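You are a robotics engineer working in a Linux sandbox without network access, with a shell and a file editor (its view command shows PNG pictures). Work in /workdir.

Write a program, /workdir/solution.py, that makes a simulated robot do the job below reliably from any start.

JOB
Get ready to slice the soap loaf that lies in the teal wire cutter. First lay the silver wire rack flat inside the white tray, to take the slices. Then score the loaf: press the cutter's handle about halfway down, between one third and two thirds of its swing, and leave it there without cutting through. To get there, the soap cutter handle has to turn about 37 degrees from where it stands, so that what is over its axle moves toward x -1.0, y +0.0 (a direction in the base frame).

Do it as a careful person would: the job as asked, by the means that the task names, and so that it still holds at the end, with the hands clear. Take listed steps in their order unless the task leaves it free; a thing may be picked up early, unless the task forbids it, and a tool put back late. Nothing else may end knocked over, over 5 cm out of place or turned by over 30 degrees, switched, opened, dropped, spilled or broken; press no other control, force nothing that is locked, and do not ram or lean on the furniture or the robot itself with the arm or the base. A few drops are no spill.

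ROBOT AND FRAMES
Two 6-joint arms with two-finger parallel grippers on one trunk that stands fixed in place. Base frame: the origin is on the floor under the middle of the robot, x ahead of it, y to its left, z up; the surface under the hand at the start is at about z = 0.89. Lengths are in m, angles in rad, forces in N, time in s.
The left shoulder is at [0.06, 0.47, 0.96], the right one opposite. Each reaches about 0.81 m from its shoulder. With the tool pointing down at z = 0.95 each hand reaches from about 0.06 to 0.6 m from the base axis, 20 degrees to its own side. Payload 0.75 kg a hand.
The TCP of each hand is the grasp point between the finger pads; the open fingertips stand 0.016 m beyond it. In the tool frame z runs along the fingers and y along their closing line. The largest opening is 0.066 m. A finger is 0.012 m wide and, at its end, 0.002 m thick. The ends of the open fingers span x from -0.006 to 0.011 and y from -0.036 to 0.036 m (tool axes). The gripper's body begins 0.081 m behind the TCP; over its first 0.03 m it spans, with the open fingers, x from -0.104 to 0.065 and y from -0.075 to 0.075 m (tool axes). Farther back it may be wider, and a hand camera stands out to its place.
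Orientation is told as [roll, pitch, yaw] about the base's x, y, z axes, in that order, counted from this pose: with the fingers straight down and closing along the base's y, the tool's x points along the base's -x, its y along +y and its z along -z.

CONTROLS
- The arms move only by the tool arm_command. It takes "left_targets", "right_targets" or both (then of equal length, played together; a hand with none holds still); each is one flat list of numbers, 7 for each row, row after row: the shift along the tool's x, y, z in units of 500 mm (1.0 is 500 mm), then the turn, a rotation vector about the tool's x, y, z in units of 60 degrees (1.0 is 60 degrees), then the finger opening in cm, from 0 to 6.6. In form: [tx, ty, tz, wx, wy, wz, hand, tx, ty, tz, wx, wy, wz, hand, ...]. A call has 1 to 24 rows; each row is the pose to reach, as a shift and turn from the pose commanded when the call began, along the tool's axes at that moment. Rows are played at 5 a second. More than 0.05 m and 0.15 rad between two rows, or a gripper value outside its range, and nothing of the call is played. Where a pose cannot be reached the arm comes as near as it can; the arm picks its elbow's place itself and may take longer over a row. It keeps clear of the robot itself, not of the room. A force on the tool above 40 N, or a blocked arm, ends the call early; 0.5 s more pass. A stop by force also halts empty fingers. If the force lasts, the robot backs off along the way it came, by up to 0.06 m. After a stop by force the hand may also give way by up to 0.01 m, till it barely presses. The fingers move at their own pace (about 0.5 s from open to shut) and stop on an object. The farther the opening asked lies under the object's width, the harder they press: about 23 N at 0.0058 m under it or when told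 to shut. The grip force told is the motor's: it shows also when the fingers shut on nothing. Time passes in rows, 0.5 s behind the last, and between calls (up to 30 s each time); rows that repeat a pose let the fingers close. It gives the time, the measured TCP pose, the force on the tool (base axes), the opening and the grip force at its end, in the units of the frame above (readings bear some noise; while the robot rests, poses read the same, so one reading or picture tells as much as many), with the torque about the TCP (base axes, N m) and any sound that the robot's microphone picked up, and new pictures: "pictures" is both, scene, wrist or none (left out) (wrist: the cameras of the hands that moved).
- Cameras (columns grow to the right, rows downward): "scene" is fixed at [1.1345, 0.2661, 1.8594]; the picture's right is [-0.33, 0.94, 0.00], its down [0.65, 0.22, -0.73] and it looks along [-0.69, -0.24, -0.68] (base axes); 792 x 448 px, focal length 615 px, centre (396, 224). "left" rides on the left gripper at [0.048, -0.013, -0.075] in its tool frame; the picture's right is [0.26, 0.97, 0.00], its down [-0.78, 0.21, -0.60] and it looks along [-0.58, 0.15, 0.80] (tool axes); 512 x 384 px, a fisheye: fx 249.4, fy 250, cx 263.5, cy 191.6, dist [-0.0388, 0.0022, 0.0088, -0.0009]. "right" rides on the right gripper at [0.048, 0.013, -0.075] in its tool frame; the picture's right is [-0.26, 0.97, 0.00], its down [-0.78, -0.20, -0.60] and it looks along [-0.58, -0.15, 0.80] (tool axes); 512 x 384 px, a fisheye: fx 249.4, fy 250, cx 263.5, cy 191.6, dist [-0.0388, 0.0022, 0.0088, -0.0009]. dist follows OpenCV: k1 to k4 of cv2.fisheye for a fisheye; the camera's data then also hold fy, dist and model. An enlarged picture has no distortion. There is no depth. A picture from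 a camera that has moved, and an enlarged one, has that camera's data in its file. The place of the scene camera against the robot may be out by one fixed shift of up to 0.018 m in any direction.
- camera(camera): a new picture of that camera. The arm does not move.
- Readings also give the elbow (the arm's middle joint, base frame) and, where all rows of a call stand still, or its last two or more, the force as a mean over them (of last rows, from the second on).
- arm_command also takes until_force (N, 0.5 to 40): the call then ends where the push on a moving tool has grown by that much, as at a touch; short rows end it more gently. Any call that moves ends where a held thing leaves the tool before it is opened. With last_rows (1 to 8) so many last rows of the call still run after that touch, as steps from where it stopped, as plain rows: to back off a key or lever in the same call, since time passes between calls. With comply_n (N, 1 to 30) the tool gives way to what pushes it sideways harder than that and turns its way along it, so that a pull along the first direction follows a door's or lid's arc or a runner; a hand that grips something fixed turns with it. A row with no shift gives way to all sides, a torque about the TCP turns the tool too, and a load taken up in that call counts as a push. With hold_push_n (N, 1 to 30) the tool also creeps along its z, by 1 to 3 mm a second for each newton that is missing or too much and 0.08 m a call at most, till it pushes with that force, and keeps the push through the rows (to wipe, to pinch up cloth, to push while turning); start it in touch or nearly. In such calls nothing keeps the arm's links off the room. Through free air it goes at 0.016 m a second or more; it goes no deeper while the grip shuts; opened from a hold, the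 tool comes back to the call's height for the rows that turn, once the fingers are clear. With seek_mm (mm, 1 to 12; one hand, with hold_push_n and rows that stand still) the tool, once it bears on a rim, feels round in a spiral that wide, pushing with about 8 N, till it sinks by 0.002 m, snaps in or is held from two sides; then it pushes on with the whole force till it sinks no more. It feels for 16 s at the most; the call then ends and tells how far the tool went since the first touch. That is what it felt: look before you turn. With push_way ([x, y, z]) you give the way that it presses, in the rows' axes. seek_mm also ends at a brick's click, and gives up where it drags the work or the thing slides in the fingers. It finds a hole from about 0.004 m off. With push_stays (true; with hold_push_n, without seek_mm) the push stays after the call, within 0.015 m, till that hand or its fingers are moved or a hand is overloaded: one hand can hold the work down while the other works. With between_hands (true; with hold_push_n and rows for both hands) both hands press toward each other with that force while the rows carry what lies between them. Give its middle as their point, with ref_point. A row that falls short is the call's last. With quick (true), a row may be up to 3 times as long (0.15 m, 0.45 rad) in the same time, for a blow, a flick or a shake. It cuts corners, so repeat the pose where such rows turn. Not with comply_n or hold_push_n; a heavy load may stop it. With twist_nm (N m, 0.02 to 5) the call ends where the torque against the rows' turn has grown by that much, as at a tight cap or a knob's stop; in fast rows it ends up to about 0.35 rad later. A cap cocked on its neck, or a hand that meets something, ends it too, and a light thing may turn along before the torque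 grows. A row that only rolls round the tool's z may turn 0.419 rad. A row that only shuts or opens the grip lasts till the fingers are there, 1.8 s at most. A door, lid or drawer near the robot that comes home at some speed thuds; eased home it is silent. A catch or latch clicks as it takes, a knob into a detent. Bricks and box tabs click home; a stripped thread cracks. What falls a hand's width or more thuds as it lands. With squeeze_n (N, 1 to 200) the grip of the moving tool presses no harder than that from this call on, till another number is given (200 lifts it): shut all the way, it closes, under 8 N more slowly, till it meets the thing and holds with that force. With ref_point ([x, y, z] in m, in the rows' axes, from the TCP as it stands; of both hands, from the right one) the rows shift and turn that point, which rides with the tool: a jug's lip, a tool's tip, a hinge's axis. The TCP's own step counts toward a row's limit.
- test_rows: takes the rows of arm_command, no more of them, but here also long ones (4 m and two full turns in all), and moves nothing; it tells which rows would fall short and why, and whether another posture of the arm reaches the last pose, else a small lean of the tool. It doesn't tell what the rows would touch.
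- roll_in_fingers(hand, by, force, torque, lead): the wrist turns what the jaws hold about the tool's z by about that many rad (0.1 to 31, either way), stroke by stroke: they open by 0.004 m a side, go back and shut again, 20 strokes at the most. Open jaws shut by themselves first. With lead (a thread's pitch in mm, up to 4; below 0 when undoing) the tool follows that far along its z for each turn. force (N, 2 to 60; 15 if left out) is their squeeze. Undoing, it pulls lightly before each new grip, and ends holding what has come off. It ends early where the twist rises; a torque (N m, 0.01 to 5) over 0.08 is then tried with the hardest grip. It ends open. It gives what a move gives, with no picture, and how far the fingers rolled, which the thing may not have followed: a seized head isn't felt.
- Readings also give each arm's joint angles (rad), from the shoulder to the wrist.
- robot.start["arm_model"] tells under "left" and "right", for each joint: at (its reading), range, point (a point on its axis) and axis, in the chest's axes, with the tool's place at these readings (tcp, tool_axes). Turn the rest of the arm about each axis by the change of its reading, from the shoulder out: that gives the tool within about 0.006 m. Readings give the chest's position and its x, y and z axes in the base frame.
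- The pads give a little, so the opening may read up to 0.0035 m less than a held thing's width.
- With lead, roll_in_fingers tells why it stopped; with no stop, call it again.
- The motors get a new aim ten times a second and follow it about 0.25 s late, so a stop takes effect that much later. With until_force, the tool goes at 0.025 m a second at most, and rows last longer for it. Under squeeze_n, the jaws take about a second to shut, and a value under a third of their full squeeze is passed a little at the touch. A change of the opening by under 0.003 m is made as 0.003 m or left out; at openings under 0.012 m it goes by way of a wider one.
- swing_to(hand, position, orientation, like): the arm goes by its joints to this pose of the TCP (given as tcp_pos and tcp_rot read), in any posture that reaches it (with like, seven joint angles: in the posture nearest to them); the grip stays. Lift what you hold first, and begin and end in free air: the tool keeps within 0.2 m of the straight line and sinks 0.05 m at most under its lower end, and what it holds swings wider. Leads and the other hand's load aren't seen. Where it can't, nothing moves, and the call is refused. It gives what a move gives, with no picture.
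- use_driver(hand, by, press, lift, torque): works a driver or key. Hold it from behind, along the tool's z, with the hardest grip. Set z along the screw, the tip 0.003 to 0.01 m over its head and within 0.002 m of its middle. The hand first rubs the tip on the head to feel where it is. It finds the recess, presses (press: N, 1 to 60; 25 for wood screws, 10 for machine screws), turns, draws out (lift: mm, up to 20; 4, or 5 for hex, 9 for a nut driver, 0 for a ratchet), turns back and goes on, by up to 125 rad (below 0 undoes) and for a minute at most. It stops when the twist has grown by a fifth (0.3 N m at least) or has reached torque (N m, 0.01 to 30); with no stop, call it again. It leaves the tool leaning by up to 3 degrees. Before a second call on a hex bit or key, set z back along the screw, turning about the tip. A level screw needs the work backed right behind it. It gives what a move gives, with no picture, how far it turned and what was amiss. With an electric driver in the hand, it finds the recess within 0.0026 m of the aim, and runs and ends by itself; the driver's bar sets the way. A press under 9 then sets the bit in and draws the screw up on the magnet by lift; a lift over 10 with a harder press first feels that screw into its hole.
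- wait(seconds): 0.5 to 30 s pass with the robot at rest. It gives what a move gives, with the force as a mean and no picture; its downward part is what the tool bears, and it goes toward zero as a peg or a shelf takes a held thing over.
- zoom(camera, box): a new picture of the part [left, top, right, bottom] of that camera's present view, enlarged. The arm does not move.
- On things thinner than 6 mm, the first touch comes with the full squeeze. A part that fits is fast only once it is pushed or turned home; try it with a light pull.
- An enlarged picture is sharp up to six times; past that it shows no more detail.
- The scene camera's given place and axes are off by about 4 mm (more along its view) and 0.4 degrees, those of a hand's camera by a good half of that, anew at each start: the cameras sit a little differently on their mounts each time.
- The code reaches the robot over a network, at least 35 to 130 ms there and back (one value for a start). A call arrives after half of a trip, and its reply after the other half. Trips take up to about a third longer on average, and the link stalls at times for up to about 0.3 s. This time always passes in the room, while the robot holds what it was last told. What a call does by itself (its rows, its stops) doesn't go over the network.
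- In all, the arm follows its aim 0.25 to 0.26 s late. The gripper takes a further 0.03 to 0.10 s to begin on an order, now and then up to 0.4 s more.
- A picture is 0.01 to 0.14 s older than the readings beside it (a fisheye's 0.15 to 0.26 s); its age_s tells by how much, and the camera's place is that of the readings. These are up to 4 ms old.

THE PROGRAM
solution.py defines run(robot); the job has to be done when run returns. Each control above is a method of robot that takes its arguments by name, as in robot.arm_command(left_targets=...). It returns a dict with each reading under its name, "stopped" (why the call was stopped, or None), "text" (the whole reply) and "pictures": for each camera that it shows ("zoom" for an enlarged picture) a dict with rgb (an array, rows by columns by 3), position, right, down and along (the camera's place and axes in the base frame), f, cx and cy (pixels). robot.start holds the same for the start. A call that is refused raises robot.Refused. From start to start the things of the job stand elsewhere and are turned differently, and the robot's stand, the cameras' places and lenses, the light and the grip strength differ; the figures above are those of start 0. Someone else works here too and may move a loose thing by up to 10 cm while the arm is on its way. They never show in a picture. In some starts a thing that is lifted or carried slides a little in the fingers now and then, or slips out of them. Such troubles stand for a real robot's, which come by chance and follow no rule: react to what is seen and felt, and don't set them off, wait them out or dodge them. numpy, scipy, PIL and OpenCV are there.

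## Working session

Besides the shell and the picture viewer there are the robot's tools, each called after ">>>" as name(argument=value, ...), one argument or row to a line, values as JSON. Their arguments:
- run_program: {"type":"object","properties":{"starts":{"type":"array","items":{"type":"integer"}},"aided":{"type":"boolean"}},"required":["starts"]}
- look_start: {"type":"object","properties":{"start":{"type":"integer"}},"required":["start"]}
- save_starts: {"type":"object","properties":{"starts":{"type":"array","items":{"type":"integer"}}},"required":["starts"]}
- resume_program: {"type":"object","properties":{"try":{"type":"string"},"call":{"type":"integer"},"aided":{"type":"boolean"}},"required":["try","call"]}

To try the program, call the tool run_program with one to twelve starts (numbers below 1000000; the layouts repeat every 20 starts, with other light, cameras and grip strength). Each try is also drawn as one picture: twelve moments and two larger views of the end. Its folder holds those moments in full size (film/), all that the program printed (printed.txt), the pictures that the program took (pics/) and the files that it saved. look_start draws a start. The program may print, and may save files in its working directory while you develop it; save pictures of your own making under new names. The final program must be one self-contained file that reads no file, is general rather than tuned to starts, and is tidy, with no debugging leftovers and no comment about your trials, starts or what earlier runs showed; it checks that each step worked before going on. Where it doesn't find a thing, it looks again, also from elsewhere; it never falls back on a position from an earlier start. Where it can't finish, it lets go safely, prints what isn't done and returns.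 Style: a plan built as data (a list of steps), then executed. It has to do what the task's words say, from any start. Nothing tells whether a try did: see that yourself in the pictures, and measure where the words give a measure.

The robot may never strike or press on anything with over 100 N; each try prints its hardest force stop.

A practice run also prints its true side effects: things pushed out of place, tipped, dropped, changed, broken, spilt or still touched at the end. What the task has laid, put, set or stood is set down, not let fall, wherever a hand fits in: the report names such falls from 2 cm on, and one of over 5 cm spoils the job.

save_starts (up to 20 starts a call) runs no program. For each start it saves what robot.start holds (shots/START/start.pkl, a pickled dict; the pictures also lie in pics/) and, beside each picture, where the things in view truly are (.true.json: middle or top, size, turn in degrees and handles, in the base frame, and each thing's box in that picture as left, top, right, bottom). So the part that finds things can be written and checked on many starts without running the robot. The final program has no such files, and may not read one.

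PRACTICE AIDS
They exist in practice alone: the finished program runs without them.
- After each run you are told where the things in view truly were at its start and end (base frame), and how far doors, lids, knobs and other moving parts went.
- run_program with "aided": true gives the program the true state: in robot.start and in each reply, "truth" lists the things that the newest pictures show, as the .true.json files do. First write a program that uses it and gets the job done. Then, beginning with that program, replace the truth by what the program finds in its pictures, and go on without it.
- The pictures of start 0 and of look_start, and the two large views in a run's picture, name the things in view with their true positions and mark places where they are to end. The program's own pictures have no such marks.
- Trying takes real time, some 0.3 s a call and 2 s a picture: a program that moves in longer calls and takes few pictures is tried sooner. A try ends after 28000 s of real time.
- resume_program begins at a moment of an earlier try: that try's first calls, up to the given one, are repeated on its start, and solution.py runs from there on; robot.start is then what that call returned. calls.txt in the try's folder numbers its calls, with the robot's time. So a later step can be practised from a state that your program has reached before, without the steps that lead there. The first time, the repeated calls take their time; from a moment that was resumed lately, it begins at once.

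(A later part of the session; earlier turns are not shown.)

>>> run_program(
  starts=[110,112,113,114,115,117,118,119,120,121,122,123],
)

```text
start 110: the program ran to its end; ended at 141 s after 74 calls; force stops 0; side effects: none; picture: runs/028_start110/film.png
truly, at the start (base frame, m): wire drying rack middle [0.592, -0.219, 0.901], turned -96.0 degrees; white drying tray top [0.363, -0.239, 0.894], turned 96.0 degrees; soap cutter handle middle [0.636, 0.15, 1.049], turned to 74.0 degrees (shut 0.0, open 74.0); alcohol spray bottle trigger middle [0.38, -0.559, 1.07], turned to -0.0 degrees (shut 0.0, open 20.0); alcohol spray bottle middle [0.38, -0.59, 1.002], turned -90.0 degrees; soap loaf middle [0.442, 0.554, 0.939], turned -166.0 degrees; soap loaf middle [0.471, 0.461, 0.939], turned -166.0 degrees; eleventh wire peg middle [0.559, 0.298, 1.138], turned to -0.0 degrees (shut 0.0, open 360.0); tenth wire peg middle [0.559, 0.27, 1.138], turned to -0.0 degrees (shut 0.0, open 360.0); drying tray middle [0.363, -0.239, 0.901], turned 96.0 degrees; eighth wire peg middle [0.559, 0.213, 1.138], turned to -0.0 degrees (shut 0.0, open 360.0); seventh wire peg middle [0.559, 0.184, 1.138], turned to -0.0 degrees (shut 0.0, open 360.0); scrap tub middle [0.4, 0.79, 0.93], turned 93.0 degrees; fifth wire peg middle [0.559, 0.127, 1.138], turned to 0.0 degrees (shut 0.0, open 360.0); soap loaf middle [0.519, 0.153, 0.954], turned 90.0 degrees
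truly, at the end (base frame, m): wire drying rack middle [0.367, -0.24, 0.905], turned -83.0 degrees; white drying tray top [0.363, -0.239, 0.894], turned 96.0 degrees; soap cutter handle middle [0.567, 0.15, 1.05], turned to 41.7 degrees (shut 0.0, open 74.0); alcohol spray bottle trigger middle [0.38, -0.559, 1.07], turned to -0.0 degrees (shut 0.0, open 20.0); eleventh wire peg middle [0.455, 0.298, 1.084], turned to -0.0 degrees (shut 0.0, open 360.0); alcohol spray bottle middle [0.38, -0.59, 1.002], turned -90.0 degrees; tenth wire peg middle [0.455, 0.27, 1.084], turned to -0.0 degrees (shut 0.0, open 360.0); ninth wire peg middle [0.455, 0.241, 1.084], turned to 0.0 degrees (shut 0.0, open 360.0); soap loaf middle [0.442, 0.554, 0.939], turned -166.0 degrees; soap loaf middle [0.471, 0.461, 0.939], turned -166.0 degrees; eighth wire peg middle [0.455, 0.213, 1.084], turned to -0.0 degrees (shut 0.0, open 360.0); seventh wire peg middle [0.455, 0.184, 1.084], turned to -0.0 degrees (shut 0.0, open 360.0); sixth wire peg middle [0.455, 0.155, 1.084], turned to 0.0 degrees (shut 0.0, open 360.0); drying tray middle [0.363, -0.239, 0.901], turned 96.0 degrees; fifth wire peg middle [0.455, 0.127, 1.084], turned to 0.0 degrees (shut 0.0, open 360.0); fourth wire peg middle [0.455, 0.098, 1.084], turned to -0.0 degrees (shut 0.0, open 360.0)
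truly, parts that move: soap cutter handle turns from 0 (shut) to 74 (open) degrees: 74 at the start, 41.3 to 74.7 on the way, 41.7 at the end; alcohol spray bottle trigger turns from 0 (shut) to 20 (open) degrees: -0 at the start, -0 to -0 on the way, -0 at the end; eleventh wire peg turns from 0 (shut) to 360 (open) degrees: -0 at the start, -0 to -0 on the way, -0 at the end; tenth wire peg turns from 0 (shut) to 360 (open) degrees: -0 at the start, -0 to -0 on the way, -0 at the end; eighth wire peg turns from 0 (shut) to 360 (open) degrees: -0 at the start, -0 to -0 on the way, -0 at the end; seventh wire peg turns from 0 (shut) to 360 (open) degrees: -0 at the start, -0 to -0 on the way, -0 at the end; fifth wire peg turns from 0 (shut) to 360 (open) degrees: 0 at the start, 0 to 0 on the way, 0 at the end; sixth wire peg turns from 0 (shut) to 360 (open) degrees: 0 at the start, 0 to 0 on the way, 0 at the end
Trouble: the rack has moved
Done: lay the wire rack flat inside the tray
Done: press the cutter's handle halfway down

start 112: the program ran to its end; ended at 195 s after 87 calls; force stops 0; side effects: none; picture: runs/028_start112/film.png
truly, at the start (base frame, m): wire drying rack middle [0.652, -0.235, 0.901], turned 150.0 degrees; white drying tray top [0.359, -0.305, 0.894], turned -85.0 degrees; soap cutter handle middle [0.636, 0.1, 1.049], turned to 74.0 degrees (shut 0.0, open 74.0); alcohol spray bottle trigger middle [0.38, -0.609, 1.07], turned to -0.0 degrees (shut 0.0, open 20.0); soap loaf middle [0.442, 0.504, 0.939], turned -166.0 degrees; alcohol spray bottle middle [0.38, -0.64, 1.002], turned -90.0 degrees; soap loaf middle [0.471, 0.411, 0.939], turned -166.0 degrees; drying tray middle [0.359, -0.305, 0.901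], turned -85.0 degrees; tenth wire peg middle [0.559, 0.22, 1.138], turned to -0.0 degrees (shut 0.0, open 360.0); scrap tub middle [0.4, 0.74, 0.93], turned 93.0 degrees; ninth wire peg middle [0.559, 0.191, 1.138], turned to 0.0 degrees (shut 0.0, open 360.0); eighth wire peg middle [0.559, 0.163, 1.138], turned to -0.0 degrees (shut 0.0, open 360.0); seventh wire peg middle [0.559, 0.134, 1.138], turned to -0.0 degrees (shut 0.0, open 360.0); sixth wire peg middle [0.559, 0.105, 1.138], turned to 0.0 degrees (shut 0.0, open 360.0)
truly, at the end (base frame, m): wire drying rack middle [0.359, -0.301, 0.905], turned 90.0 degrees; white drying tray top [0.359, -0.305, 0.894], turned -85.0 degrees; soap cutter handle middle [0.558, 0.1, 1.047], turned to 37.6 degrees (shut 0.0, open 74.0); alcohol spray bottle trigger middle [0.38, -0.609, 1.07], turned to -0.0 degrees (shut 0.0, open 20.0); soap loaf middle [0.442, 0.504, 0.939], turned -166.0 degrees; alcohol spray bottle middle [0.38, -0.64, 1.002], turned -90.0 degrees; tenth wire peg middle [0.444, 0.22, 1.073], turned to -0.0 degrees (shut 0.0, open 360.0); soap loaf middle [0.471, 0.411, 0.939], turned -166.0 degrees; ninth wire peg middle [0.444, 0.191, 1.073], turned to 0.0 degrees (shut 0.0, open 360.0); drying tray middle [0.359, -0.305, 0.901], turned -85.0 degrees; eighth wire peg middle [0.444, 0.163, 1.073], turned to -0.0 degrees (shut 0.0, open 360.0); seventh wire peg middle [0.444, 0.134, 1.073], turned to -0.0 degrees (shut 0.0, open 360.0); scrap tub middle [0.4, 0.74, 0.93], turned 93.0 degrees
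truly, parts that move: soap cutter handle turns from 0 (shut) to 74 (open) degrees: 74 at the start, 37.3 to 74.3 on the way, 37.6 at the end; alcohol spray bottle trigger turns from 0 (shut) to 20 (open) degrees: -0 at the start, -0 to -0 on the way, -0 at the end; tenth wire peg turns from 0 (shut) to 360 (open) degrees: -0 at the start, -0 to -0 on the way, -0 at the end; ninth wire peg turns from 0 (shut) to 360 (open) degrees: 0 at the start, 0 to 0 on the way, 0 at the end; eighth wire peg turns from 0 (shut) to 360 (open) degrees: -0 at the start, -0 to -0 on the way, -0 at the end; seventh wire peg turns from 0 (shut) to 360 (open) degrees: -0 at the start, -0 to -0 on the way, -0 at the end; sixth wire peg turns from 0 (shut) to 360 (open) degrees: 0 at the start, 0 to 0 on the way, 0 at the end; first wire peg turns from 0 (shut) to 360 (open) degrees: 0 at the start, 0 to 0 on the way, 0 at the end
Trouble: the rack has moved
Trouble: the hand's camera does not see the rack
Trouble: the hand's camera does not see the rack
Done: lay the wire rack flat inside the tray
Done: press the cutter's handle halfway down

start 113: the program ran to its end; ended at 144 s after 80 calls; force stops 1, the hardest at 40 N; side effects: none; picture: runs/028_start113/film.png
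truly, at the start (base frame, m): wire drying rack middle [0.684, -0.299, 0.901], turned -22.0 degrees; white drying tray top [0.39, -0.3, 0.894], turned 90.0 degrees; soap cutter handle middle [0.636, 0.1, 1.049], turned to 74.0 degrees (shut 0.0, open 74.0); alcohol spray bottle trigger middle [0.38, -0.609, 1.07], turned to -0.0 degrees (shut 0.0, open 20.0); soap loaf middle [0.442, 0.504, 0.939], turned -166.0 degrees; alcohol spray bottle middle [0.38, -0.64, 1.002], turned -90.0 degrees; soap loaf middle [0.471, 0.411, 0.939], turned -166.0 degrees; drying tray middle [0.39, -0.3, 0.901], turned 90.0 degrees; scrap tub middle [0.4, 0.74, 0.93], turned 93.0 degrees; seventh wire peg middle [0.559, 0.134, 1.138], turned to -0.0 degrees (shut 0.0, open 360.0)
truly, at the end (base frame, m): wire drying rack middle [0.399, -0.297, 0.905], turned -92.0 degrees; white drying tray top [0.39, -0.3, 0.894], turned 90.0 degrees; soap cutter handle middle [0.558, 0.1, 1.047], turned to 37.3 degrees (shut 0.0, open 74.0); alcohol spray bottle trigger middle [0.38, -0.609, 1.07], turned to -0.0 degrees (shut 0.0, open 20.0); alcohol spray bottle middle [0.38, -0.64, 1.002], turned -90.0 degrees; soap loaf middle [0.442, 0.504, 0.939], turned -166.0 degrees; tenth wire peg middle [0.443, 0.22, 1.073], turned to -0.0 degrees (shut 0.0, open 360.0); soap loaf middle [0.471, 0.411, 0.939], turned -166.0 degrees; ninth wire peg middle [0.443, 0.191, 1.073], turned to 0.0 degrees (shut 0.0, open 360.0); drying tray middle [0.39, -0.3, 0.901], turned 90.0 degrees; eighth wire peg middle [0.443, 0.163, 1.073], turned to -0.0 degrees (shut 0.0, open 360.0); seventh wire peg middle [0.443, 0.134, 1.073], turned to -0.0 degrees (shut 0.0, open 360.0); scrap tub middle [0.4, 0.74, 0.93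], turned 93.0 degrees
truly, parts that move: soap cutter handle turns from 0 (shut) to 74 (open) degrees: 74 at the start, 37.3 to 74 on the way, 37.3 at the end; alcohol spray bottle trigger turns from 0 (shut) to 20 (open) degrees: -0 at the start, -0 to -0 on the way, -0 at the end; seventh wire peg turns from 0 (shut) to 360 (open) degrees: -0 at the start, -0 to -0 on the way, -0 at the end; kitchen scale tare button slides from 0 (shut) to 2 (open) mm: -0 at the start, -0 to -0 on the way, -0 at the end; first wire peg turns from 0 (shut) to 360 (open) degrees: 0 at the start, 0 to 0 on the way, 0 at the end; second wire peg turns from 0 (shut) to 360 (open) degrees: -0 at the start, -0 to -0 on the way, -0 at the end; third wire peg turns from 0 (shut) to 360 (open) degrees: -0 at the start, -0 to -0 on the way, -0 at the end; fourth wire peg turns from 0 (shut) to 360 (open) degrees: -0 at the start, -0 to -0 on the way, -0 at the end
Trouble: the right arm was stopped: stopped in row 4 (right hand): the held thing left the tool; the commanded pose is now the measured one
Done: lay the wire rack flat inside the tray
Done: press the cutter's handle halfway down

start 114: the program ran to its end; ended at 238 s after 124 calls; force stops 5, the hardest at 40 N; side effects: none; picture: runs/028_start114/film.png
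truly, at the start (base frame, m): wire drying rack middle [0.61, -0.25, 0.901], turned -104.0 degrees; white drying tray top [0.369, -0.334, 0.894], turned -87.0 degrees; soap cutter handle middle [0.636, 0.1, 1.049], turned to 74.0 degrees (shut 0.0, open 74.0); alcohol spray bottle trigger middle [0.38, -0.609, 1.07], turned to -0.0 degrees (shut 0.0, open 20.0); soap loaf middle [0.442, 0.504, 0.939], turned -166.0 degrees; alcohol spray bottle middle [0.38, -0.64, 1.002], turned -90.0 degrees; soap loaf middle [0.471, 0.411, 0.939], turned -166.0 degrees; drying tray middle [0.369, -0.334, 0.901], turned -87.0 degrees; scrap tub middle [0.4, 0.74, 0.93], turned 93.0 degrees
truly, at the end (base frame, m): wire drying rack middle [0.366, -0.334, 0.905], turned -91.0 degrees; white drying tray top [0.369, -0.334, 0.894], turned -87.0 degrees; soap cutter handle middle [0.562, 0.1, 1.049], turned to 39.4 degrees (shut 0.0, open 74.0); alcohol spray bottle trigger middle [0.38, -0.609, 1.07], turned to -0.0 degrees (shut 0.0, open 20.0); alcohol spray bottle middle [0.38, -0.64, 1.002], turned -90.0 degrees; eleventh wire peg middle [0.448, 0.248, 1.078], turned to -0.0 degrees (shut 0.0, open 360.0); soap loaf middle [0.442, 0.504, 0.939], turned -166.0 degrees; tenth wire peg middle [0.448, 0.22, 1.078], turned to -0.0 degrees (shut 0.0, open 360.0); soap loaf middle [0.471, 0.411, 0.939], turned -166.0 degrees; drying tray middle [0.369, -0.334, 0.901], turned -87.0 degrees; ninth wire peg middle [0.448, 0.191, 1.078], turned to 0.0 degrees (shut 0.0, open 360.0); eighth wire peg middle [0.448, 0.163, 1.078], turned to -0.0 degrees (shut 0.0, open 360.0); seventh wire peg middle [0.448, 0.134, 1.078], turned to -0.0 degrees (shut 0.0, open 360.0); scrap tub middle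 [0.4, 0.74, 0.93], turned 93.0 degrees; sixth wire peg middle [0.448, 0.106, 1.078], turned to 0.0 degrees (shut 0.0, open 360.0); fifth wire peg middle [0.448, 0.077, 1.078], turned to 0.0 degrees (shut 0.0, open 360.0)
truly, parts that move: soap cutter handle turns from 0 (shut) to 74 (open) degrees: 74 at the start, 39.4 to 74.4 on the way, 39.4 at the end; alcohol spray bottle trigger turns from 0 (shut) to 20 (open) degrees: -0 at the start, -0 to -0 on the way, -0 at the end; first wire peg turns from 0 (shut) to 360 (open) degrees: 0 at the start, 0 to 0 on the way, 0 at the end; second wire peg turns from 0 (shut) to 360 (open) degrees: -0 at the start, -0 to -0 on the way, -0 at the end; third wire peg turns from 0 (shut) to 360 (open) degrees: -0 at the start, -0 to -0 on the way, -0 at the end; kitchen scale tare button slides from 0 (shut) to 2 (open) mm: -0 at the start, -0 to -0 on the way, -0 at the end; fourth wire peg turns from 0 (shut) to 360 (open) degrees: -0 at the start, -0 to -0 on the way, -0 at the end; sixth wire peg turns from 0 (shut) to 360 (open) degrees: 0 at the start, 0 to 0 on the way, 0 at the end
Trouble: the rack has moved
Trouble: the right arm was stopped: stopped in row 6 (right hand): the force on the tool passed its limit at 40 N (the readings are from after the stop); the commanded pose is now the measured one
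Trouble: the right arm was stopped: stopped in row 6 (right hand): the force on the tool passed its limit at 40 N (the readings are from after the stop); the commanded pose is now the measured one
Done: lay the wire rack flat inside the tray
Done: press the cutter's handle halfway down

start 115: the program ran to its end; ended at 137 s after 72 calls; force stops 0; side effects: none; picture: runs/028_start115/film.png
truly, at the start (base frame, m): wire drying rack middle [0.7, -0.302, 0.901], turned -48.0 degrees; white drying tray top [0.39, -0.3, 0.894], turned 90.0 degrees; soap cutter handle middle [0.636, 0.1, 1.049], turned to 74.0 degrees (shut 0.0, open 74.0); alcohol spray bottle trigger middle [0.38, -0.609, 1.07], turned to -0.0 degrees (shut 0.0, open 20.0); soap loaf middle [0.442, 0.504, 0.939], turned -166.0 degrees; alcohol spray bottle middle [0.38, -0.64, 1.002], turned -90.0 degrees; soap loaf middle [0.471, 0.411, 0.939], turned -166.0 degrees; drying tray middle [0.39, -0.3, 0.901], turned 90.0 degrees; scrap tub middle [0.4, 0.74, 0.93], turned 93.0 degrees
truly, at the end (base frame, m): wire drying rack middle [0.399, -0.303, 0.905], turned -87.0 degrees; white drying tray top [0.39, -0.3, 0.894], turned 90.0 degrees; soap cutter handle middle [0.561, 0.1, 1.048], turned to 38.7 degrees (shut 0.0, open 74.0); alcohol spray bottle trigger middle [0.38, -0.609, 1.07], turned to -0.0 degrees (shut 0.0, open 20.0); alcohol spray bottle middle [0.38, -0.64, 1.002], turned -90.0 degrees; soap loaf middle [0.442, 0.504, 0.939], turned -166.0 degrees; tenth wire peg middle [0.447, 0.22, 1.076], turned to -0.0 degrees (shut 0.0, open 360.0); soap loaf middle [0.471, 0.411, 0.939], turned -166.0 degrees; ninth wire peg middle [0.447, 0.191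, 1.076], turned to 0.0 degrees (shut 0.0, open 360.0); drying tray middle [0.39, -0.3, 0.901], turned 90.0 degrees; eighth wire peg middle [0.447, 0.163, 1.076], turned to -0.0 degrees (shut 0.0, open 360.0); seventh wire peg middle [0.447, 0.134, 1.076], turned to -0.0 degrees (shut 0.0, open 360.0); scrap tub middle [0.4, 0.74, 0.93], turned 93.0 degrees
truly, parts that move: soap cutter handle turns from 0 (shut) to 74 (open) degrees: 74 at the start, 38.5 to 74.2 on the way, 38.7 at the end; alcohol spray bottle trigger turns from 0 (shut) to 20 (open) degrees: -0 at the start, -0 to -0 on the way, -0 at the end; first wire peg turns from 0 (shut) to 360 (open) degrees: 0 at the start, 0 to 0 on the way, 0 at the end; second wire peg turns from 0 (shut) to 360 (open) degrees: -0 at the start, -0 to -0 on the way, -0 at the end; kitchen scale tare button slides from 0 (shut) to 2 (open) mm: -0 at the start, -0 to -0 on the way, -0 at the end; third wire peg turns from 0 (shut) to 360 (open) degrees: -0 at the start, -0 to -0 on the way, -0 at the end; fourth wire peg turns from 0 (shut) to 360 (open) degrees: -0 at the start, -0 to -0 on the way, -0 at the end; fifth wire peg turns from 0 (shut) to 360 (open) degrees: 0 at the start, 0 to 0 on the way, 0 at the end
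Trouble: the rack has moved
Done: lay the wire rack flat inside the tray
Done: press the cutter's handle halfway down

start 117: the program ran to its end; ended at 210 s after 107 calls; force stops 1, the hardest at 40 N; side effects: none; picture: runs/028_start117/film.png
truly, at the start (base frame, m): wire drying rack middle [0.676, -0.22, 0.901], turned -103.0 degrees; white drying tray top [0.378, -0.295, 0.894], turned 79.0 degrees; soap cutter handle middle [0.636, 0.15, 1.049], turned to 74.0 degrees (shut 0.0, open 74.0); alcohol spray bottle trigger middle [0.38, -0.559, 1.07], turned to -0.0 degrees (shut 0.0, open 20.0); alcohol spray bottle middle [0.38, -0.59, 1.002], turned -90.0 degrees; soap loaf middle [0.442, 0.554, 0.939], turned -166.0 degrees; soap loaf middle [0.471, 0.461, 0.939], turned -166.0 degrees; tenth wire peg middle [0.559, 0.27, 1.138], turned to -0.0 degrees (shut 0.0, open 360.0); drying tray middle [0.378, -0.295, 0.901], turned 79.0 degrees; seventh wire peg middle [0.559, 0.184, 1.138], turned to -0.0 degrees (shut 0.0, open 360.0); scrap tub middle [0.4, 0.79, 0.93], turned 93.0 degrees; soap loaf middle [0.519, 0.153, 0.954], turned 90.0 degrees
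truly, at the end (base frame, m): wire drying rack middle [0.383, -0.298, 0.905], turned -95.0 degrees; white drying tray top [0.378, -0.295, 0.894], turned 79.0 degrees; soap cutter handle middle [0.56, 0.15, 1.048], turned to 38.4 degrees (shut 0.0, open 74.0); alcohol spray bottle trigger middle [0.38, -0.559, 1.07], turned to -0.0 degrees (shut 0.0, open 20.0); alcohol spray bottle middle [0.38, -0.59, 1.002], turned -90.0 degrees; tenth wire peg middle [0.446, 0.27, 1.076], turned to -0.0 degrees (shut 0.0, open 360.0); ninth wire peg middle [0.446, 0.241, 1.076], turned to 0.0 degrees (shut 0.0, open 360.0); soap loaf middle [0.442, 0.554, 0.939], turned -166.0 degrees; soap loaf middle [0.471, 0.461, 0.939], turned -166.0 degrees; eighth wire peg middle [0.446, 0.213, 1.076], turned to -0.0 degrees (shut 0.0, open 360.0); seventh wire peg middle [0.446, 0.184, 1.076], turned to -0.0 degrees (shut 0.0, open 360.0); drying tray middle [0.378, -0.295, 0.901], turned 79.0 degrees; sixth wire peg middle [0.446, 0.156, 1.076], turned to 0.0 degrees (shut 0.0, open 360.0); fourth wire peg middle [0.446, 0.098, 1.076], turned to -0.0 degrees (shut 0.0, open 360.0); scrap tub middle [0.4, 0.79, 0.93], turned 93.0 degrees; third wire peg middle [0.446, 0.07, 1.076], turned to -0.0 degrees (shut 0.0, open 360.0)
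truly, parts that move: soap cutter handle turns from 0 (shut) to 74 (open) degrees: 74 at the start, 38 to 75 on the way, 38.4 at the end; alcohol spray bottle trigger turns from 0 (shut) to 20 (open) degrees: -0 at the start, -0 to -0 on the way, -0 at the end; tenth wire peg turns from 0 (shut) to 360 (open) degrees: -0 at the start, -0 to -0 on the way, -0 at the end; seventh wire peg turns from 0 (shut) to 360 (open) degrees: -0 at the start, -0 to -0 on the way, -0 at the end; third wire peg turns from 0 (shut) to 360 (open) degrees: -0 at the start, -0 to -0 on the way, -0 at the end; fourth wire peg turns from 0 (shut) to 360 (open) degrees: -0 at the start, -0 to -0 on the way, -0 at the end; kitchen scale tare button slides from 0 (shut) to 2 (open) mm: -0 at the start, -0 to -0 on the way, -0 at the end; first wire peg turns from 0 (shut) to 360 (open) degrees: 0 at the start, 0 to 0 on the way, 0 at the end
Trouble: the rack has moved
Done: lay the wire rack flat inside the tray
Done: press the cutter's handle halfway down

start 118: the program ran to its end; ended at 317 s after 175 calls; force stops 0; side effects: none; picture: runs/028_start118/film.png
truly, at the start (base frame, m): wire drying rack middle [0.672, -0.217, 0.901], turned -151.0 degrees; white drying tray top [0.371, -0.223, 0.894], turned -98.0 degrees; soap cutter handle middle [0.636, 0.2, 1.049], turned to 74.0 degrees (shut 0.0, open 74.0); alcohol spray bottle trigger middle [0.38, -0.509, 1.07], turned to -0.0 degrees (shut 0.0, open 20.0); alcohol spray bottle middle [0.38, -0.54, 1.002], turned -90.0 degrees; soap loaf middle [0.471, 0.511, 0.939], turned -166.0 degrees; eleventh wire peg middle [0.559, 0.348, 1.138], turned to -0.0 degrees (shut 0.0, open 360.0); soap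 loaf middle [0.442, 0.604, 0.939], turned -166.0 degrees; tenth wire peg middle [0.559, 0.32, 1.138], turned to -0.0 degrees (shut 0.0, open 360.0); ninth wire peg middle [0.559, 0.291, 1.138], turned to 0.0 degrees (shut 0.0, open 360.0); drying tray middle [0.371, -0.223, 0.901], turned -98.0 degrees; fifth wire peg middle [0.559, 0.177, 1.138], turned to 0.0 degrees (shut 0.0, open 360.0); soap loaf middle [0.519, 0.203, 0.954], turned 90.0 degrees; wire soap cutter middle [0.474, 0.2, 0.922], turned 90.0 degrees
truly, at the end (base frame, m): wire drying rack middle [0.37, -0.222, 0.905], turned -101.0 degrees; white drying tray top [0.371, -0.223, 0.894], turned -98.0 degrees; soap cutter handle middle [0.561, 0.2, 1.048], turned to 38.8 degrees (shut 0.0, open 74.0); alcohol spray bottle trigger middle [0.38, -0.509, 1.07], turned to -0.0 degrees (shut 0.0, open 20.0); tenth wire peg middle [0.447, 0.32, 1.077], turned to -0.0 degrees (shut 0.0, open 360.0); alcohol spray bottle middle [0.38, -0.54, 1.002], turned -90.0 degrees; ninth wire peg middle [0.447, 0.291, 1.077], turned to 0.0 degrees (shut 0.0, open 360.0); eighth wire peg middle [0.447, 0.263, 1.077], turned to -0.0 degrees (shut 0.0, open 360.0); soap loaf middle [0.471, 0.511, 0.939], turned -166.0 degrees; soap loaf middle [0.442, 0.604, 0.939], turned -166.0 degrees; drying tray middle [0.371, -0.223, 0.901], turned -98.0 degrees; soap loaf middle [0.518, 0.203, 0.954], turned 90.0 degrees; second wire peg middle [0.447, 0.091, 1.077], turned to -0.0 degrees (shut 0.0, open 360.0); wire soap cutter middle [0.474, 0.2, 0.922], turned 90.0 degrees; first wire peg middle [0.447, 0.063, 1.077], turned to 0.0 degrees (shut 0.0, open 360.0)
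truly, parts that move: soap cutter handle turns from 0 (shut) to 74 (open) degrees: 74 at the start, 38.7 to 74.4 on the way, 38.8 at the end; alcohol spray bottle trigger turns from 0 (shut) to 20 (open) degrees: -0 at the start, -0 to -0 on the way, -0 at the end; eleventh wire peg turns from 0 (shut) to 360 (open) degrees: -0 at the start, -0 to -0 on the way, -0 at the end; tenth wire peg turns from 0 (shut) to 360 (open) degrees: -0 at the start, -0 to -0 on the way, -0 at the end; ninth wire peg turns from 0 (shut) to 360 (open) degrees: 0 at the start, 0 to 0 on the way, 0 at the end; fifth wire peg turns from 0 (shut) to 360 (open) degrees: 0 at the start, 0 to 0 on the way, 0 at the end; first wire peg turns from 0 (shut) to 360 (open) degrees: 0 at the start, 0 to 0 on the way, 0 at the end; kitchen scale tare button slides from 0 (shut) to 2 (open) mm: -0 at the start, -0 to -0 on the way, -0 at the end
Trouble: the right arm was stopped: stopped in row 4 (right hand): the held thing left the tool; the commanded pose is now the measured one
Trouble: the rack has moved
Done: lay the wire rack flat inside the tray
Done: press the cutter's handle halfway down

start 119: the program ran to its end; ended at 242 s after 123 calls; force stops 1, the hardest at 40 N; side effects: none; picture: runs/028_start119/film.png
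truly, at the start (base frame, m): wire drying rack middle [0.668, -0.293, 0.901], turned -76.0 degrees; white drying tray top [0.39, -0.3, 0.894], turned 90.0 degrees; soap cutter handle middle [0.636, 0.1, 1.049], turned to 74.0 degrees (shut 0.0, open 74.0); alcohol spray bottle trigger middle [0.38, -0.609, 1.07], turned to -0.0 degrees (shut 0.0, open 20.0); soap loaf middle [0.442, 0.504, 0.939], turned -166.0 degrees; alcohol spray bottle middle [0.38, -0.64, 1.002], turned -90.0 degrees; soap loaf middle [0.471, 0.411, 0.939], turned -166.0 degrees; drying tray middle [0.39, -0.3, 0.901], turned 90.0 degrees; scrap tub middle [0.4, 0.74, 0.93], turned 93.0 degrees
truly, at the end (base frame, m): wire drying rack middle [0.385, -0.305, 0.905], turned -91.0 degrees; white drying tray top [0.39, -0.3, 0.894], turned 90.0 degrees; soap cutter handle middle [0.562, 0.1, 1.048], turned to 39.2 degrees (shut 0.0, open 74.0); alcohol spray bottle trigger middle [0.38, -0.609, 1.07], turned to -0.0 degrees (shut 0.0, open 20.0); alcohol spray bottle middle [0.38, -0.64, 1.002], turned -90.0 degrees; eleventh wire peg middle [0.448, 0.248, 1.078], turned to -0.0 degrees (shut 0.0, open 360.0); soap loaf middle [0.442, 0.504, 0.939], turned -166.0 degrees; tenth wire peg middle [0.448, 0.22, 1.078], turned to -0.0 degrees (shut 0.0, open 360.0); soap loaf middle [0.471, 0.411, 0.939], turned -166.0 degrees; ninth wire peg middle [0.448, 0.191, 1.078], turned to 0.0 degrees (shut 0.0, open 360.0); drying tray middle [0.39, -0.3, 0.901], turned 90.0 degrees; eighth wire peg middle [0.448, 0.163, 1.078], turned to -0.0 degrees (shut 0.0, open 360.0); seventh wire peg middle [0.448, 0.134, 1.078], turned to -0.0 degrees (shut 0.0, open 360.0); scrap tub middle [0.4, 0.74,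 0.93], turned 93.0 degrees; sixth wire peg middle [0.448, 0.106, 1.078], turned to 0.0 degrees (shut 0.0, open 360.0); fifth wire peg middle [0.448, 0.077, 1.078], turned to 0.0 degrees (shut 0.0, open 360.0)
truly, parts that move: soap cutter handle turns from 0 (shut) to 74 (open) degrees: 74 at the start, 39.2 to 75.6 on the way, 39.2 at the end; alcohol spray bottle trigger turns from 0 (shut) to 20 (open) degrees: -0 at the start, -0 to -0 on the way, -0 at the end; sixth wire peg turns from 0 (shut) to 360 (open) degrees: 0 at the start, 0 to 0 on the way, 0 at the end; first wire peg turns from 0 (shut) to 360 (open) degrees: 0 at the start, 0 to 0 on the way, 0 at the end; second wire peg turns from 0 (shut) to 360 (open) degrees: -0 at the start, -0 to -0 on the way, -0 at the end; third wire peg turns from 0 (shut) to 360 (open) degrees: -0 at the start, -0 to -0 on the way, -0 at the end; kitchen scale tare button slides from 0 (shut) to 2 (open) mm: -0 at the start, -0 to -0 on the way, -0 at the end; fourth wire peg turns from 0 (shut) to 360 (open) degrees: -0 at the start, -0 to -0 on the way, -0 at the end
Trouble: the rack has moved
Trouble: the wire is not between the fingers
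Done: lay the wire rack flat inside the tray
Done: press the cutter's handle halfway down

start 120: the program ran to its end; ended at 300 s after 151 calls; force stops 2, the hardest at 40 N; side effects: none; picture: runs/028_start120/film.png
truly, at the start (base frame, m): wire drying rack middle [0.649, -0.273, 0.901], turned -99.0 degrees; white drying tray top [0.39, -0.25, 0.894], turned 90.0 degrees; soap cutter handle middle [0.636, 0.15, 1.049], turned to 74.0 degrees (shut 0.0, open 74.0); alcohol spray bottle trigger middle [0.38, -0.559, 1.07], turned to -0.0 degrees (shut 0.0, open 20.0); alcohol spray bottle middle [0.38, -0.59, 1.002], turned -90.0 degrees; soap loaf middle [0.442, 0.554, 0.939], turned -166.0 degrees; soap loaf middle [0.471, 0.461, 0.939], turned -166.0 degrees; drying tray middle [0.39, -0.25, 0.901], turned 90.0 degrees; scrap tub middle [0.4, 0.79, 0.93], turned 93.0 degrees; soap loaf middle [0.519, 0.153, 0.954], turned 90.0 degrees
truly, at the end (base frame, m): wire drying rack middle [0.401, -0.255, 0.905], turned -92.0 degrees; white drying tray top [0.39, -0.25, 0.894], turned 90.0 degrees; soap cutter handle middle [0.56, 0.15, 1.048], turned to 38.3 degrees (shut 0.0, open 74.0); alcohol spray bottle trigger middle [0.38, -0.559, 1.07], turned to -0.0 degrees (shut 0.0, open 20.0); alcohol spray bottle middle [0.38, -0.59, 1.002], turned -90.0 degrees; tenth wire peg middle [0.446, 0.27, 1.075], turned to -0.0 degrees (shut 0.0, open 360.0); ninth wire peg middle [0.446, 0.241, 1.075], turned to 0.0 degrees (shut 0.0, open 360.0); soap loaf middle [0.442, 0.554, 0.939], turned -166.0 degrees; soap loaf middle [0.471, 0.461, 0.939], turned -166.0 degrees; eighth wire peg middle [0.446, 0.213, 1.075], turned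 to -0.0 degrees (shut 0.0, open 360.0); seventh wire peg middle [0.446, 0.184, 1.075], turned to -0.0 degrees (shut 0.0, open 360.0); sixth wire peg middle [0.446, 0.155, 1.075], turned to 0.0 degrees (shut 0.0, open 360.0); drying tray middle [0.39, -0.25, 0.901], turned 90.0 degrees; fourth wire peg middle [0.446, 0.098, 1.075], turned to -0.0 degrees (shut 0.0, open 360.0); third wire peg middle [0.446, 0.07, 1.075], turned to -0.0 degrees (shut 0.0, open 360.0); scrap tub middle [0.4, 0.79, 0.93], turned 93.0 degrees
truly, parts that move: soap cutter handle turns from 0 (shut) to 74 (open) degrees: 74 at the start, 38.2 to 74.7 on the way, 38.3 at the end; alcohol spray bottle trigger turns from 0 (shut) to 20 (open) degrees: -0 at the start, -0 to -0 on the way, -0 at the end; first wire peg turns from 0 (shut) to 360 (open) degrees: 0 at the start, 0 to 0 on the way, 0 at the end; kitchen scale tare button slides from 0 (shut) to 2 (open) mm: -0 at the start, -0 to -0 on the way, -0 at the end; second wire peg turns from 0 (shut) to 360 (open) degrees: -0 at the start, -0 to -0 on the way, -0 at the end; third wire peg turns from 0 (shut) to 360 (open) degrees: -0 at the start, -0 to -0 on the way, -0 at the end; fifth wire peg turns from 0 (shut) to 360 (open) degrees: 0 at the start, 0 to 0 on the way, 0 at the end; fourth wire peg turns from 0 (shut) to 360 (open) degrees: -0 at the start, -0 to -0 on the way, -0 at the end
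Trouble: the rack has moved
Trouble: the wire is not between the fingers
Trouble: the right arm was stopped: stopped in row 6 (right hand): the force on the tool passed its limit at 40 N (the readings are from after the stop); the commanded pose is now the measured one
Done: lay the wire rack flat inside the tray
Done: press the cutter's handle halfway down

start 121: the program ran to its end; ended at 163 s after 90 calls; force stops 1, the hardest at 40 N; side effects: none; picture: runs/028_start121/film.png
truly, at the start (base frame, m): wire drying rack middle [0.697, -0.253, 0.901], turned -92.0 degrees; white drying tray top [0.39, -0.3, 0.894], turned 90.0 degrees; soap cutter handle middle [0.636, 0.1, 1.049], turned to 74.0 degrees (shut 0.0, open 74.0); alcohol spray bottle trigger middle [0.38, -0.609, 1.07], turned to -0.0 degrees (shut 0.0, open 20.0); soap loaf middle [0.442, 0.504, 0.939], turned -166.0 degrees; alcohol spray bottle middle [0.38, -0.64, 1.002], turned -90.0 degrees; soap loaf middle [0.471, 0.411, 0.939], turned -166.0 degrees; drying tray middle [0.39, -0.3, 0.901], turned 90.0 degrees; scrap tub middle [0.4, 0.74, 0.93], turned 93.0 degrees
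truly, at the end (base frame, m): wire drying rack middle [0.389, -0.301, 0.905], turned -91.0 degrees; white drying tray top [0.39, -0.3, 0.894], turned 90.0 degrees; soap cutter handle middle [0.56, 0.1, 1.048], turned to 38.5 degrees (shut 0.0, open 74.0); alcohol spray bottle trigger middle [0.38, -0.609, 1.07], turned to -0.0 degrees (shut 0.0, open 20.0); alcohol spray bottle middle [0.38, -0.64, 1.002], turned -90.0 degrees; soap loaf middle [0.442, 0.504, 0.939], turned -166.0 degrees; tenth wire peg middle [0.446, 0.22, 1.076], turned to -0.0 degrees (shut 0.0, open 360.0); soap loaf middle [0.471, 0.411, 0.939], turned -166.0 degrees; ninth wire peg middle [0.446, 0.191, 1.076], turned to 0.0 degrees (shut 0.0, open 360.0); drying tray middle [0.39, -0.3, 0.901], turned 90.0 degrees; eighth wire peg middle [0.446, 0.163, 1.076], turned to -0.0 degrees (shut 0.0, open 360.0); seventh wire peg middle [0.446, 0.134, 1.076], turned to -0.0 degrees (shut 0.0, open 360.0); scrap tub middle [0.4, 0.74, 0.93], turned 93.0 degrees
truly, parts that move: soap cutter handle turns from 0 (shut) to 74 (open) degrees: 74 at the start, 38.5 to 74.3 on the way, 38.5 at the end; alcohol spray bottle trigger turns from 0 (shut) to 20 (open) degrees: -0 at the start, -0 to -0 on the way, -0 at the end; first wire peg turns from 0 (shut) to 360 (open) degrees: 0 at the start, 0 to 0 on the way, 0 at the end; second wire peg turns from 0 (shut) to 360 (open) degrees: -0 at the start, -0 to -0 on the way, -0 at the end; third wire peg turns from 0 (shut) to 360 (open) degrees: -0 at the start, -0 to -0 on the way, -0 at the end; fourth wire peg turns from 0 (shut) to 360 (open) degrees: -0 at the start, -0 to -0 on the way, -0 at the end; kitchen scale tare button slides from 0 (shut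) to 2 (open) mm: -0 at the start, -0 to -0 on the way, -0 at the end; fifth wire peg turns from 0 (shut) to 360 (open) degrees: 0 at the start, 0 to 0 on the way, 0 at the end
Done: lay the wire rack flat inside the tray
Done: press the cutter's handle halfway down

start 122: the program ran to its end; ended at 159 s after 90 calls; force stops 0; side effects: none; picture: runs/028_start122/film.png
truly, at the start (base frame, m): wire drying rack middle [0.676, -0.294, 0.901], turned -82.0 degrees; white drying tray top [0.39, -0.3, 0.894], turned 90.0 degrees; soap cutter handle middle [0.636, 0.1, 1.049], turned to 74.0 degrees (shut 0.0, open 74.0); alcohol spray bottle trigger middle [0.38, -0.609, 1.07], turned to -0.0 degrees (shut 0.0, open 20.0); soap loaf middle [0.442, 0.504, 0.939], turned -166.0 degrees; alcohol spray bottle middle [0.38, -0.64, 1.002], turned -90.0 degrees; soap loaf middle [0.471, 0.411, 0.939], turned -166.0 degrees; drying tray middle [0.39, -0.3, 0.901], turned 90.0 degrees; scrap tub middle [0.4, 0.74, 0.93], turned 93.0 degrees
truly, at the end (base frame, m): wire drying rack middle [0.393, -0.302, 0.905], turned -92.0 degrees; white drying tray top [0.39, -0.3, 0.894], turned 90.0 degrees; soap cutter handle middle [0.56, 0.1, 1.048], turned to 38.5 degrees (shut 0.0, open 74.0); alcohol spray bottle trigger middle [0.38, -0.609, 1.07], turned to -0.0 degrees (shut 0.0, open 20.0); alcohol spray bottle middle [0.38, -0.64, 1.002], turned -90.0 degrees; soap loaf middle [0.442, 0.504, 0.939], turned -166.0 degrees; soap loaf middle [0.471, 0.411, 0.939], turned -166.0 degrees; tenth wire peg middle [0.446, 0.22, 1.076], turned to -0.0 degrees (shut 0.0, open 360.0); ninth wire peg middle [0.446, 0.191, 1.076], turned to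 0.0 degrees (shut 0.0, open 360.0); drying tray middle [0.39, -0.3, 0.901], turned 90.0 degrees; eighth wire peg middle [0.446, 0.163, 1.076], turned to -0.0 degrees (shut 0.0, open 360.0); seventh wire peg middle [0.446, 0.134, 1.076], turned to -0.0 degrees (shut 0.0, open 360.0); scrap tub middle [0.4, 0.74, 0.93], turned 93.0 degrees; sixth wire peg middle [0.446, 0.106, 1.076], turned to 0.0 degrees (shut 0.0, open 360.0); fifth wire peg middle [0.446, 0.077, 1.076], turned to 0.0 degrees (shut 0.0, open 360.0)
truly, parts that move: soap cutter handle turns from 0 (shut) to 74 (open) degrees: 74 at the start, 38.3 to 74.1 on the way, 38.5 at the end; alcohol spray bottle trigger turns from 0 (shut) to 20 (open) degrees: -0 at the start, -0 to -0 on the way, -0 at the end; eighth wire peg turns from 0 (shut) to 360 (open) degrees: -0 at the start, -0 to -0 on the way, -0 at the end; sixth wire peg turns from 0 (shut) to 360 (open) degrees: 0 at the start, 0 to 0 on the way, 0 at the end; ninth wire peg turns from 0 (shut) to 360 (open) degrees: 0 at the start, 0 to 0 on the way, 0 at the end; tenth wire peg turns from 0 (shut) to 360 (open) degrees: -0 at the start, -0 to -0 on the way, -0 at the end; eleventh wire peg turns from 0 (shut) to 360 (open) degrees: -0 at the start, -0 to -0 on the way, -0 at the end; seventh wire peg turns from 0 (shut) to 360 (open) degrees: -0 at the start, -0 to -0 on the way, -0 at the end
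Done: lay the wire rack flat inside the tray
Done: press the cutter's handle halfway down

start 123: the program ran to its end; ended at 109 s after 64 calls; force stops 0; side effects: none; picture: runs/028_start123/film.png
truly, at the start (base frame, m): wire drying rack middle [0.635, -0.175, 0.901], turned 84.0 degrees; white drying tray top [0.376, -0.272, 0.894], turned -94.0 degrees; soap cutter handle middle [0.636, 0.2, 1.049], turned to 74.0 degrees (shut 0.0, open 74.0); alcohol spray bottle trigger middle [0.38, -0.509, 1.07], turned to -0.0 degrees (shut 0.0, open 20.0); alcohol spray bottle middle [0.38, -0.54, 1.002], turned -90.0 degrees; soap loaf middle [0.471, 0.511, 0.939], turned -166.0 degrees; eleventh wire peg middle [0.559, 0.348, 1.138], turned to -0.0 degrees (shut 0.0, open 360.0); soap loaf middle [0.442, 0.604, 0.939], turned -166.0 degrees; drying tray middle [0.376, -0.272, 0.901], turned -94.0 degrees; soap loaf middle [0.519, 0.203, 0.954], turned 90.0 degrees; wire soap cutter middle [0.474, 0.2, 0.922], turned 90.0 degrees
truly, at the end (base frame, m): wire drying rack middle [0.388, -0.269, 0.905], turned 91.0 degrees; white drying tray top [0.376, -0.272, 0.894], turned -94.0 degrees; soap cutter handle middle [0.56, 0.2, 1.048], turned to 38.4 degrees (shut 0.0, open 74.0); alcohol spray bottle trigger middle [0.38, -0.509, 1.07], turned to -0.0 degrees (shut 0.0, open 20.0); eleventh wire peg middle [0.446, 0.348, 1.075], turned to -0.0 degrees (shut 0.0, open 360.0); tenth wire peg middle [0.446, 0.32, 1.075], turned to -0.0 degrees (shut 0.0, open 360.0); alcohol spray bottle middle [0.38, -0.54, 1.002], turned -90.0 degrees; ninth wire peg middle [0.446, 0.291, 1.075], turned to 0.0 degrees (shut 0.0, open 360.0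); eighth wire peg middle [0.446, 0.263, 1.075], turned to -0.0 degrees (shut 0.0, open 360.0); seventh wire peg middle [0.446, 0.234, 1.075], turned to -0.0 degrees (shut 0.0, open 360.0); soap loaf middle [0.471, 0.511, 0.939], turned -166.0 degrees; soap loaf middle [0.442, 0.604, 0.939], turned -166.0 degrees; sixth wire peg middle [0.446, 0.206, 1.075], turned to 0.0 degrees (shut 0.0, open 360.0); fifth wire peg middle [0.446, 0.177, 1.075], turned to 0.0 degrees (shut 0.0, open 360.0); drying tray middle [0.376, -0.272, 0.901], turned -94.0 degrees; fourth wire peg middle [0.446, 0.148, 1.075], turned to -0.0 degrees (shut 0.0, open 360.0)
truly, parts that move: soap cutter handle turns from 0 (shut) to 74 (open) degrees: 74 at the start, 38.1 to 75.2 on the way, 38.4 at the end; alcohol spray bottle trigger turns from 0 (shut) to 20 (open) degrees: -0 at the start, -0 to -0 on the way, -0 at the end; eleventh wire peg turns from 0 (shut) to 360 (open) degrees: -0 at the start, -0 to -0 on the way, -0 at the end; first wire peg turns from 0 (shut) to 360 (open) degrees: 0 at the start, 0 to 0 on the way, 0 at the end; second wire peg turns from 0 (shut) to 360 (open) degrees: -0 at the start, -0 to -0 on the way, -0 at the end; third wire peg turns from 0 (shut) to 360 (open) degrees: -0 at the start, -0 to -0 on the way, -0 at the end; fourth wire peg turns from 0 (shut) to 360 (open) degrees: -0 at the start, -0 to -0 on the way, -0 at the end; eighth wire peg turns from 0 (shut) to 360 (open) degrees: -0 at the start, -0 to -0 on the way, -0 at the end
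Done: lay the wire rack flat inside the tray
Done: press the cutter's handle halfway down
```

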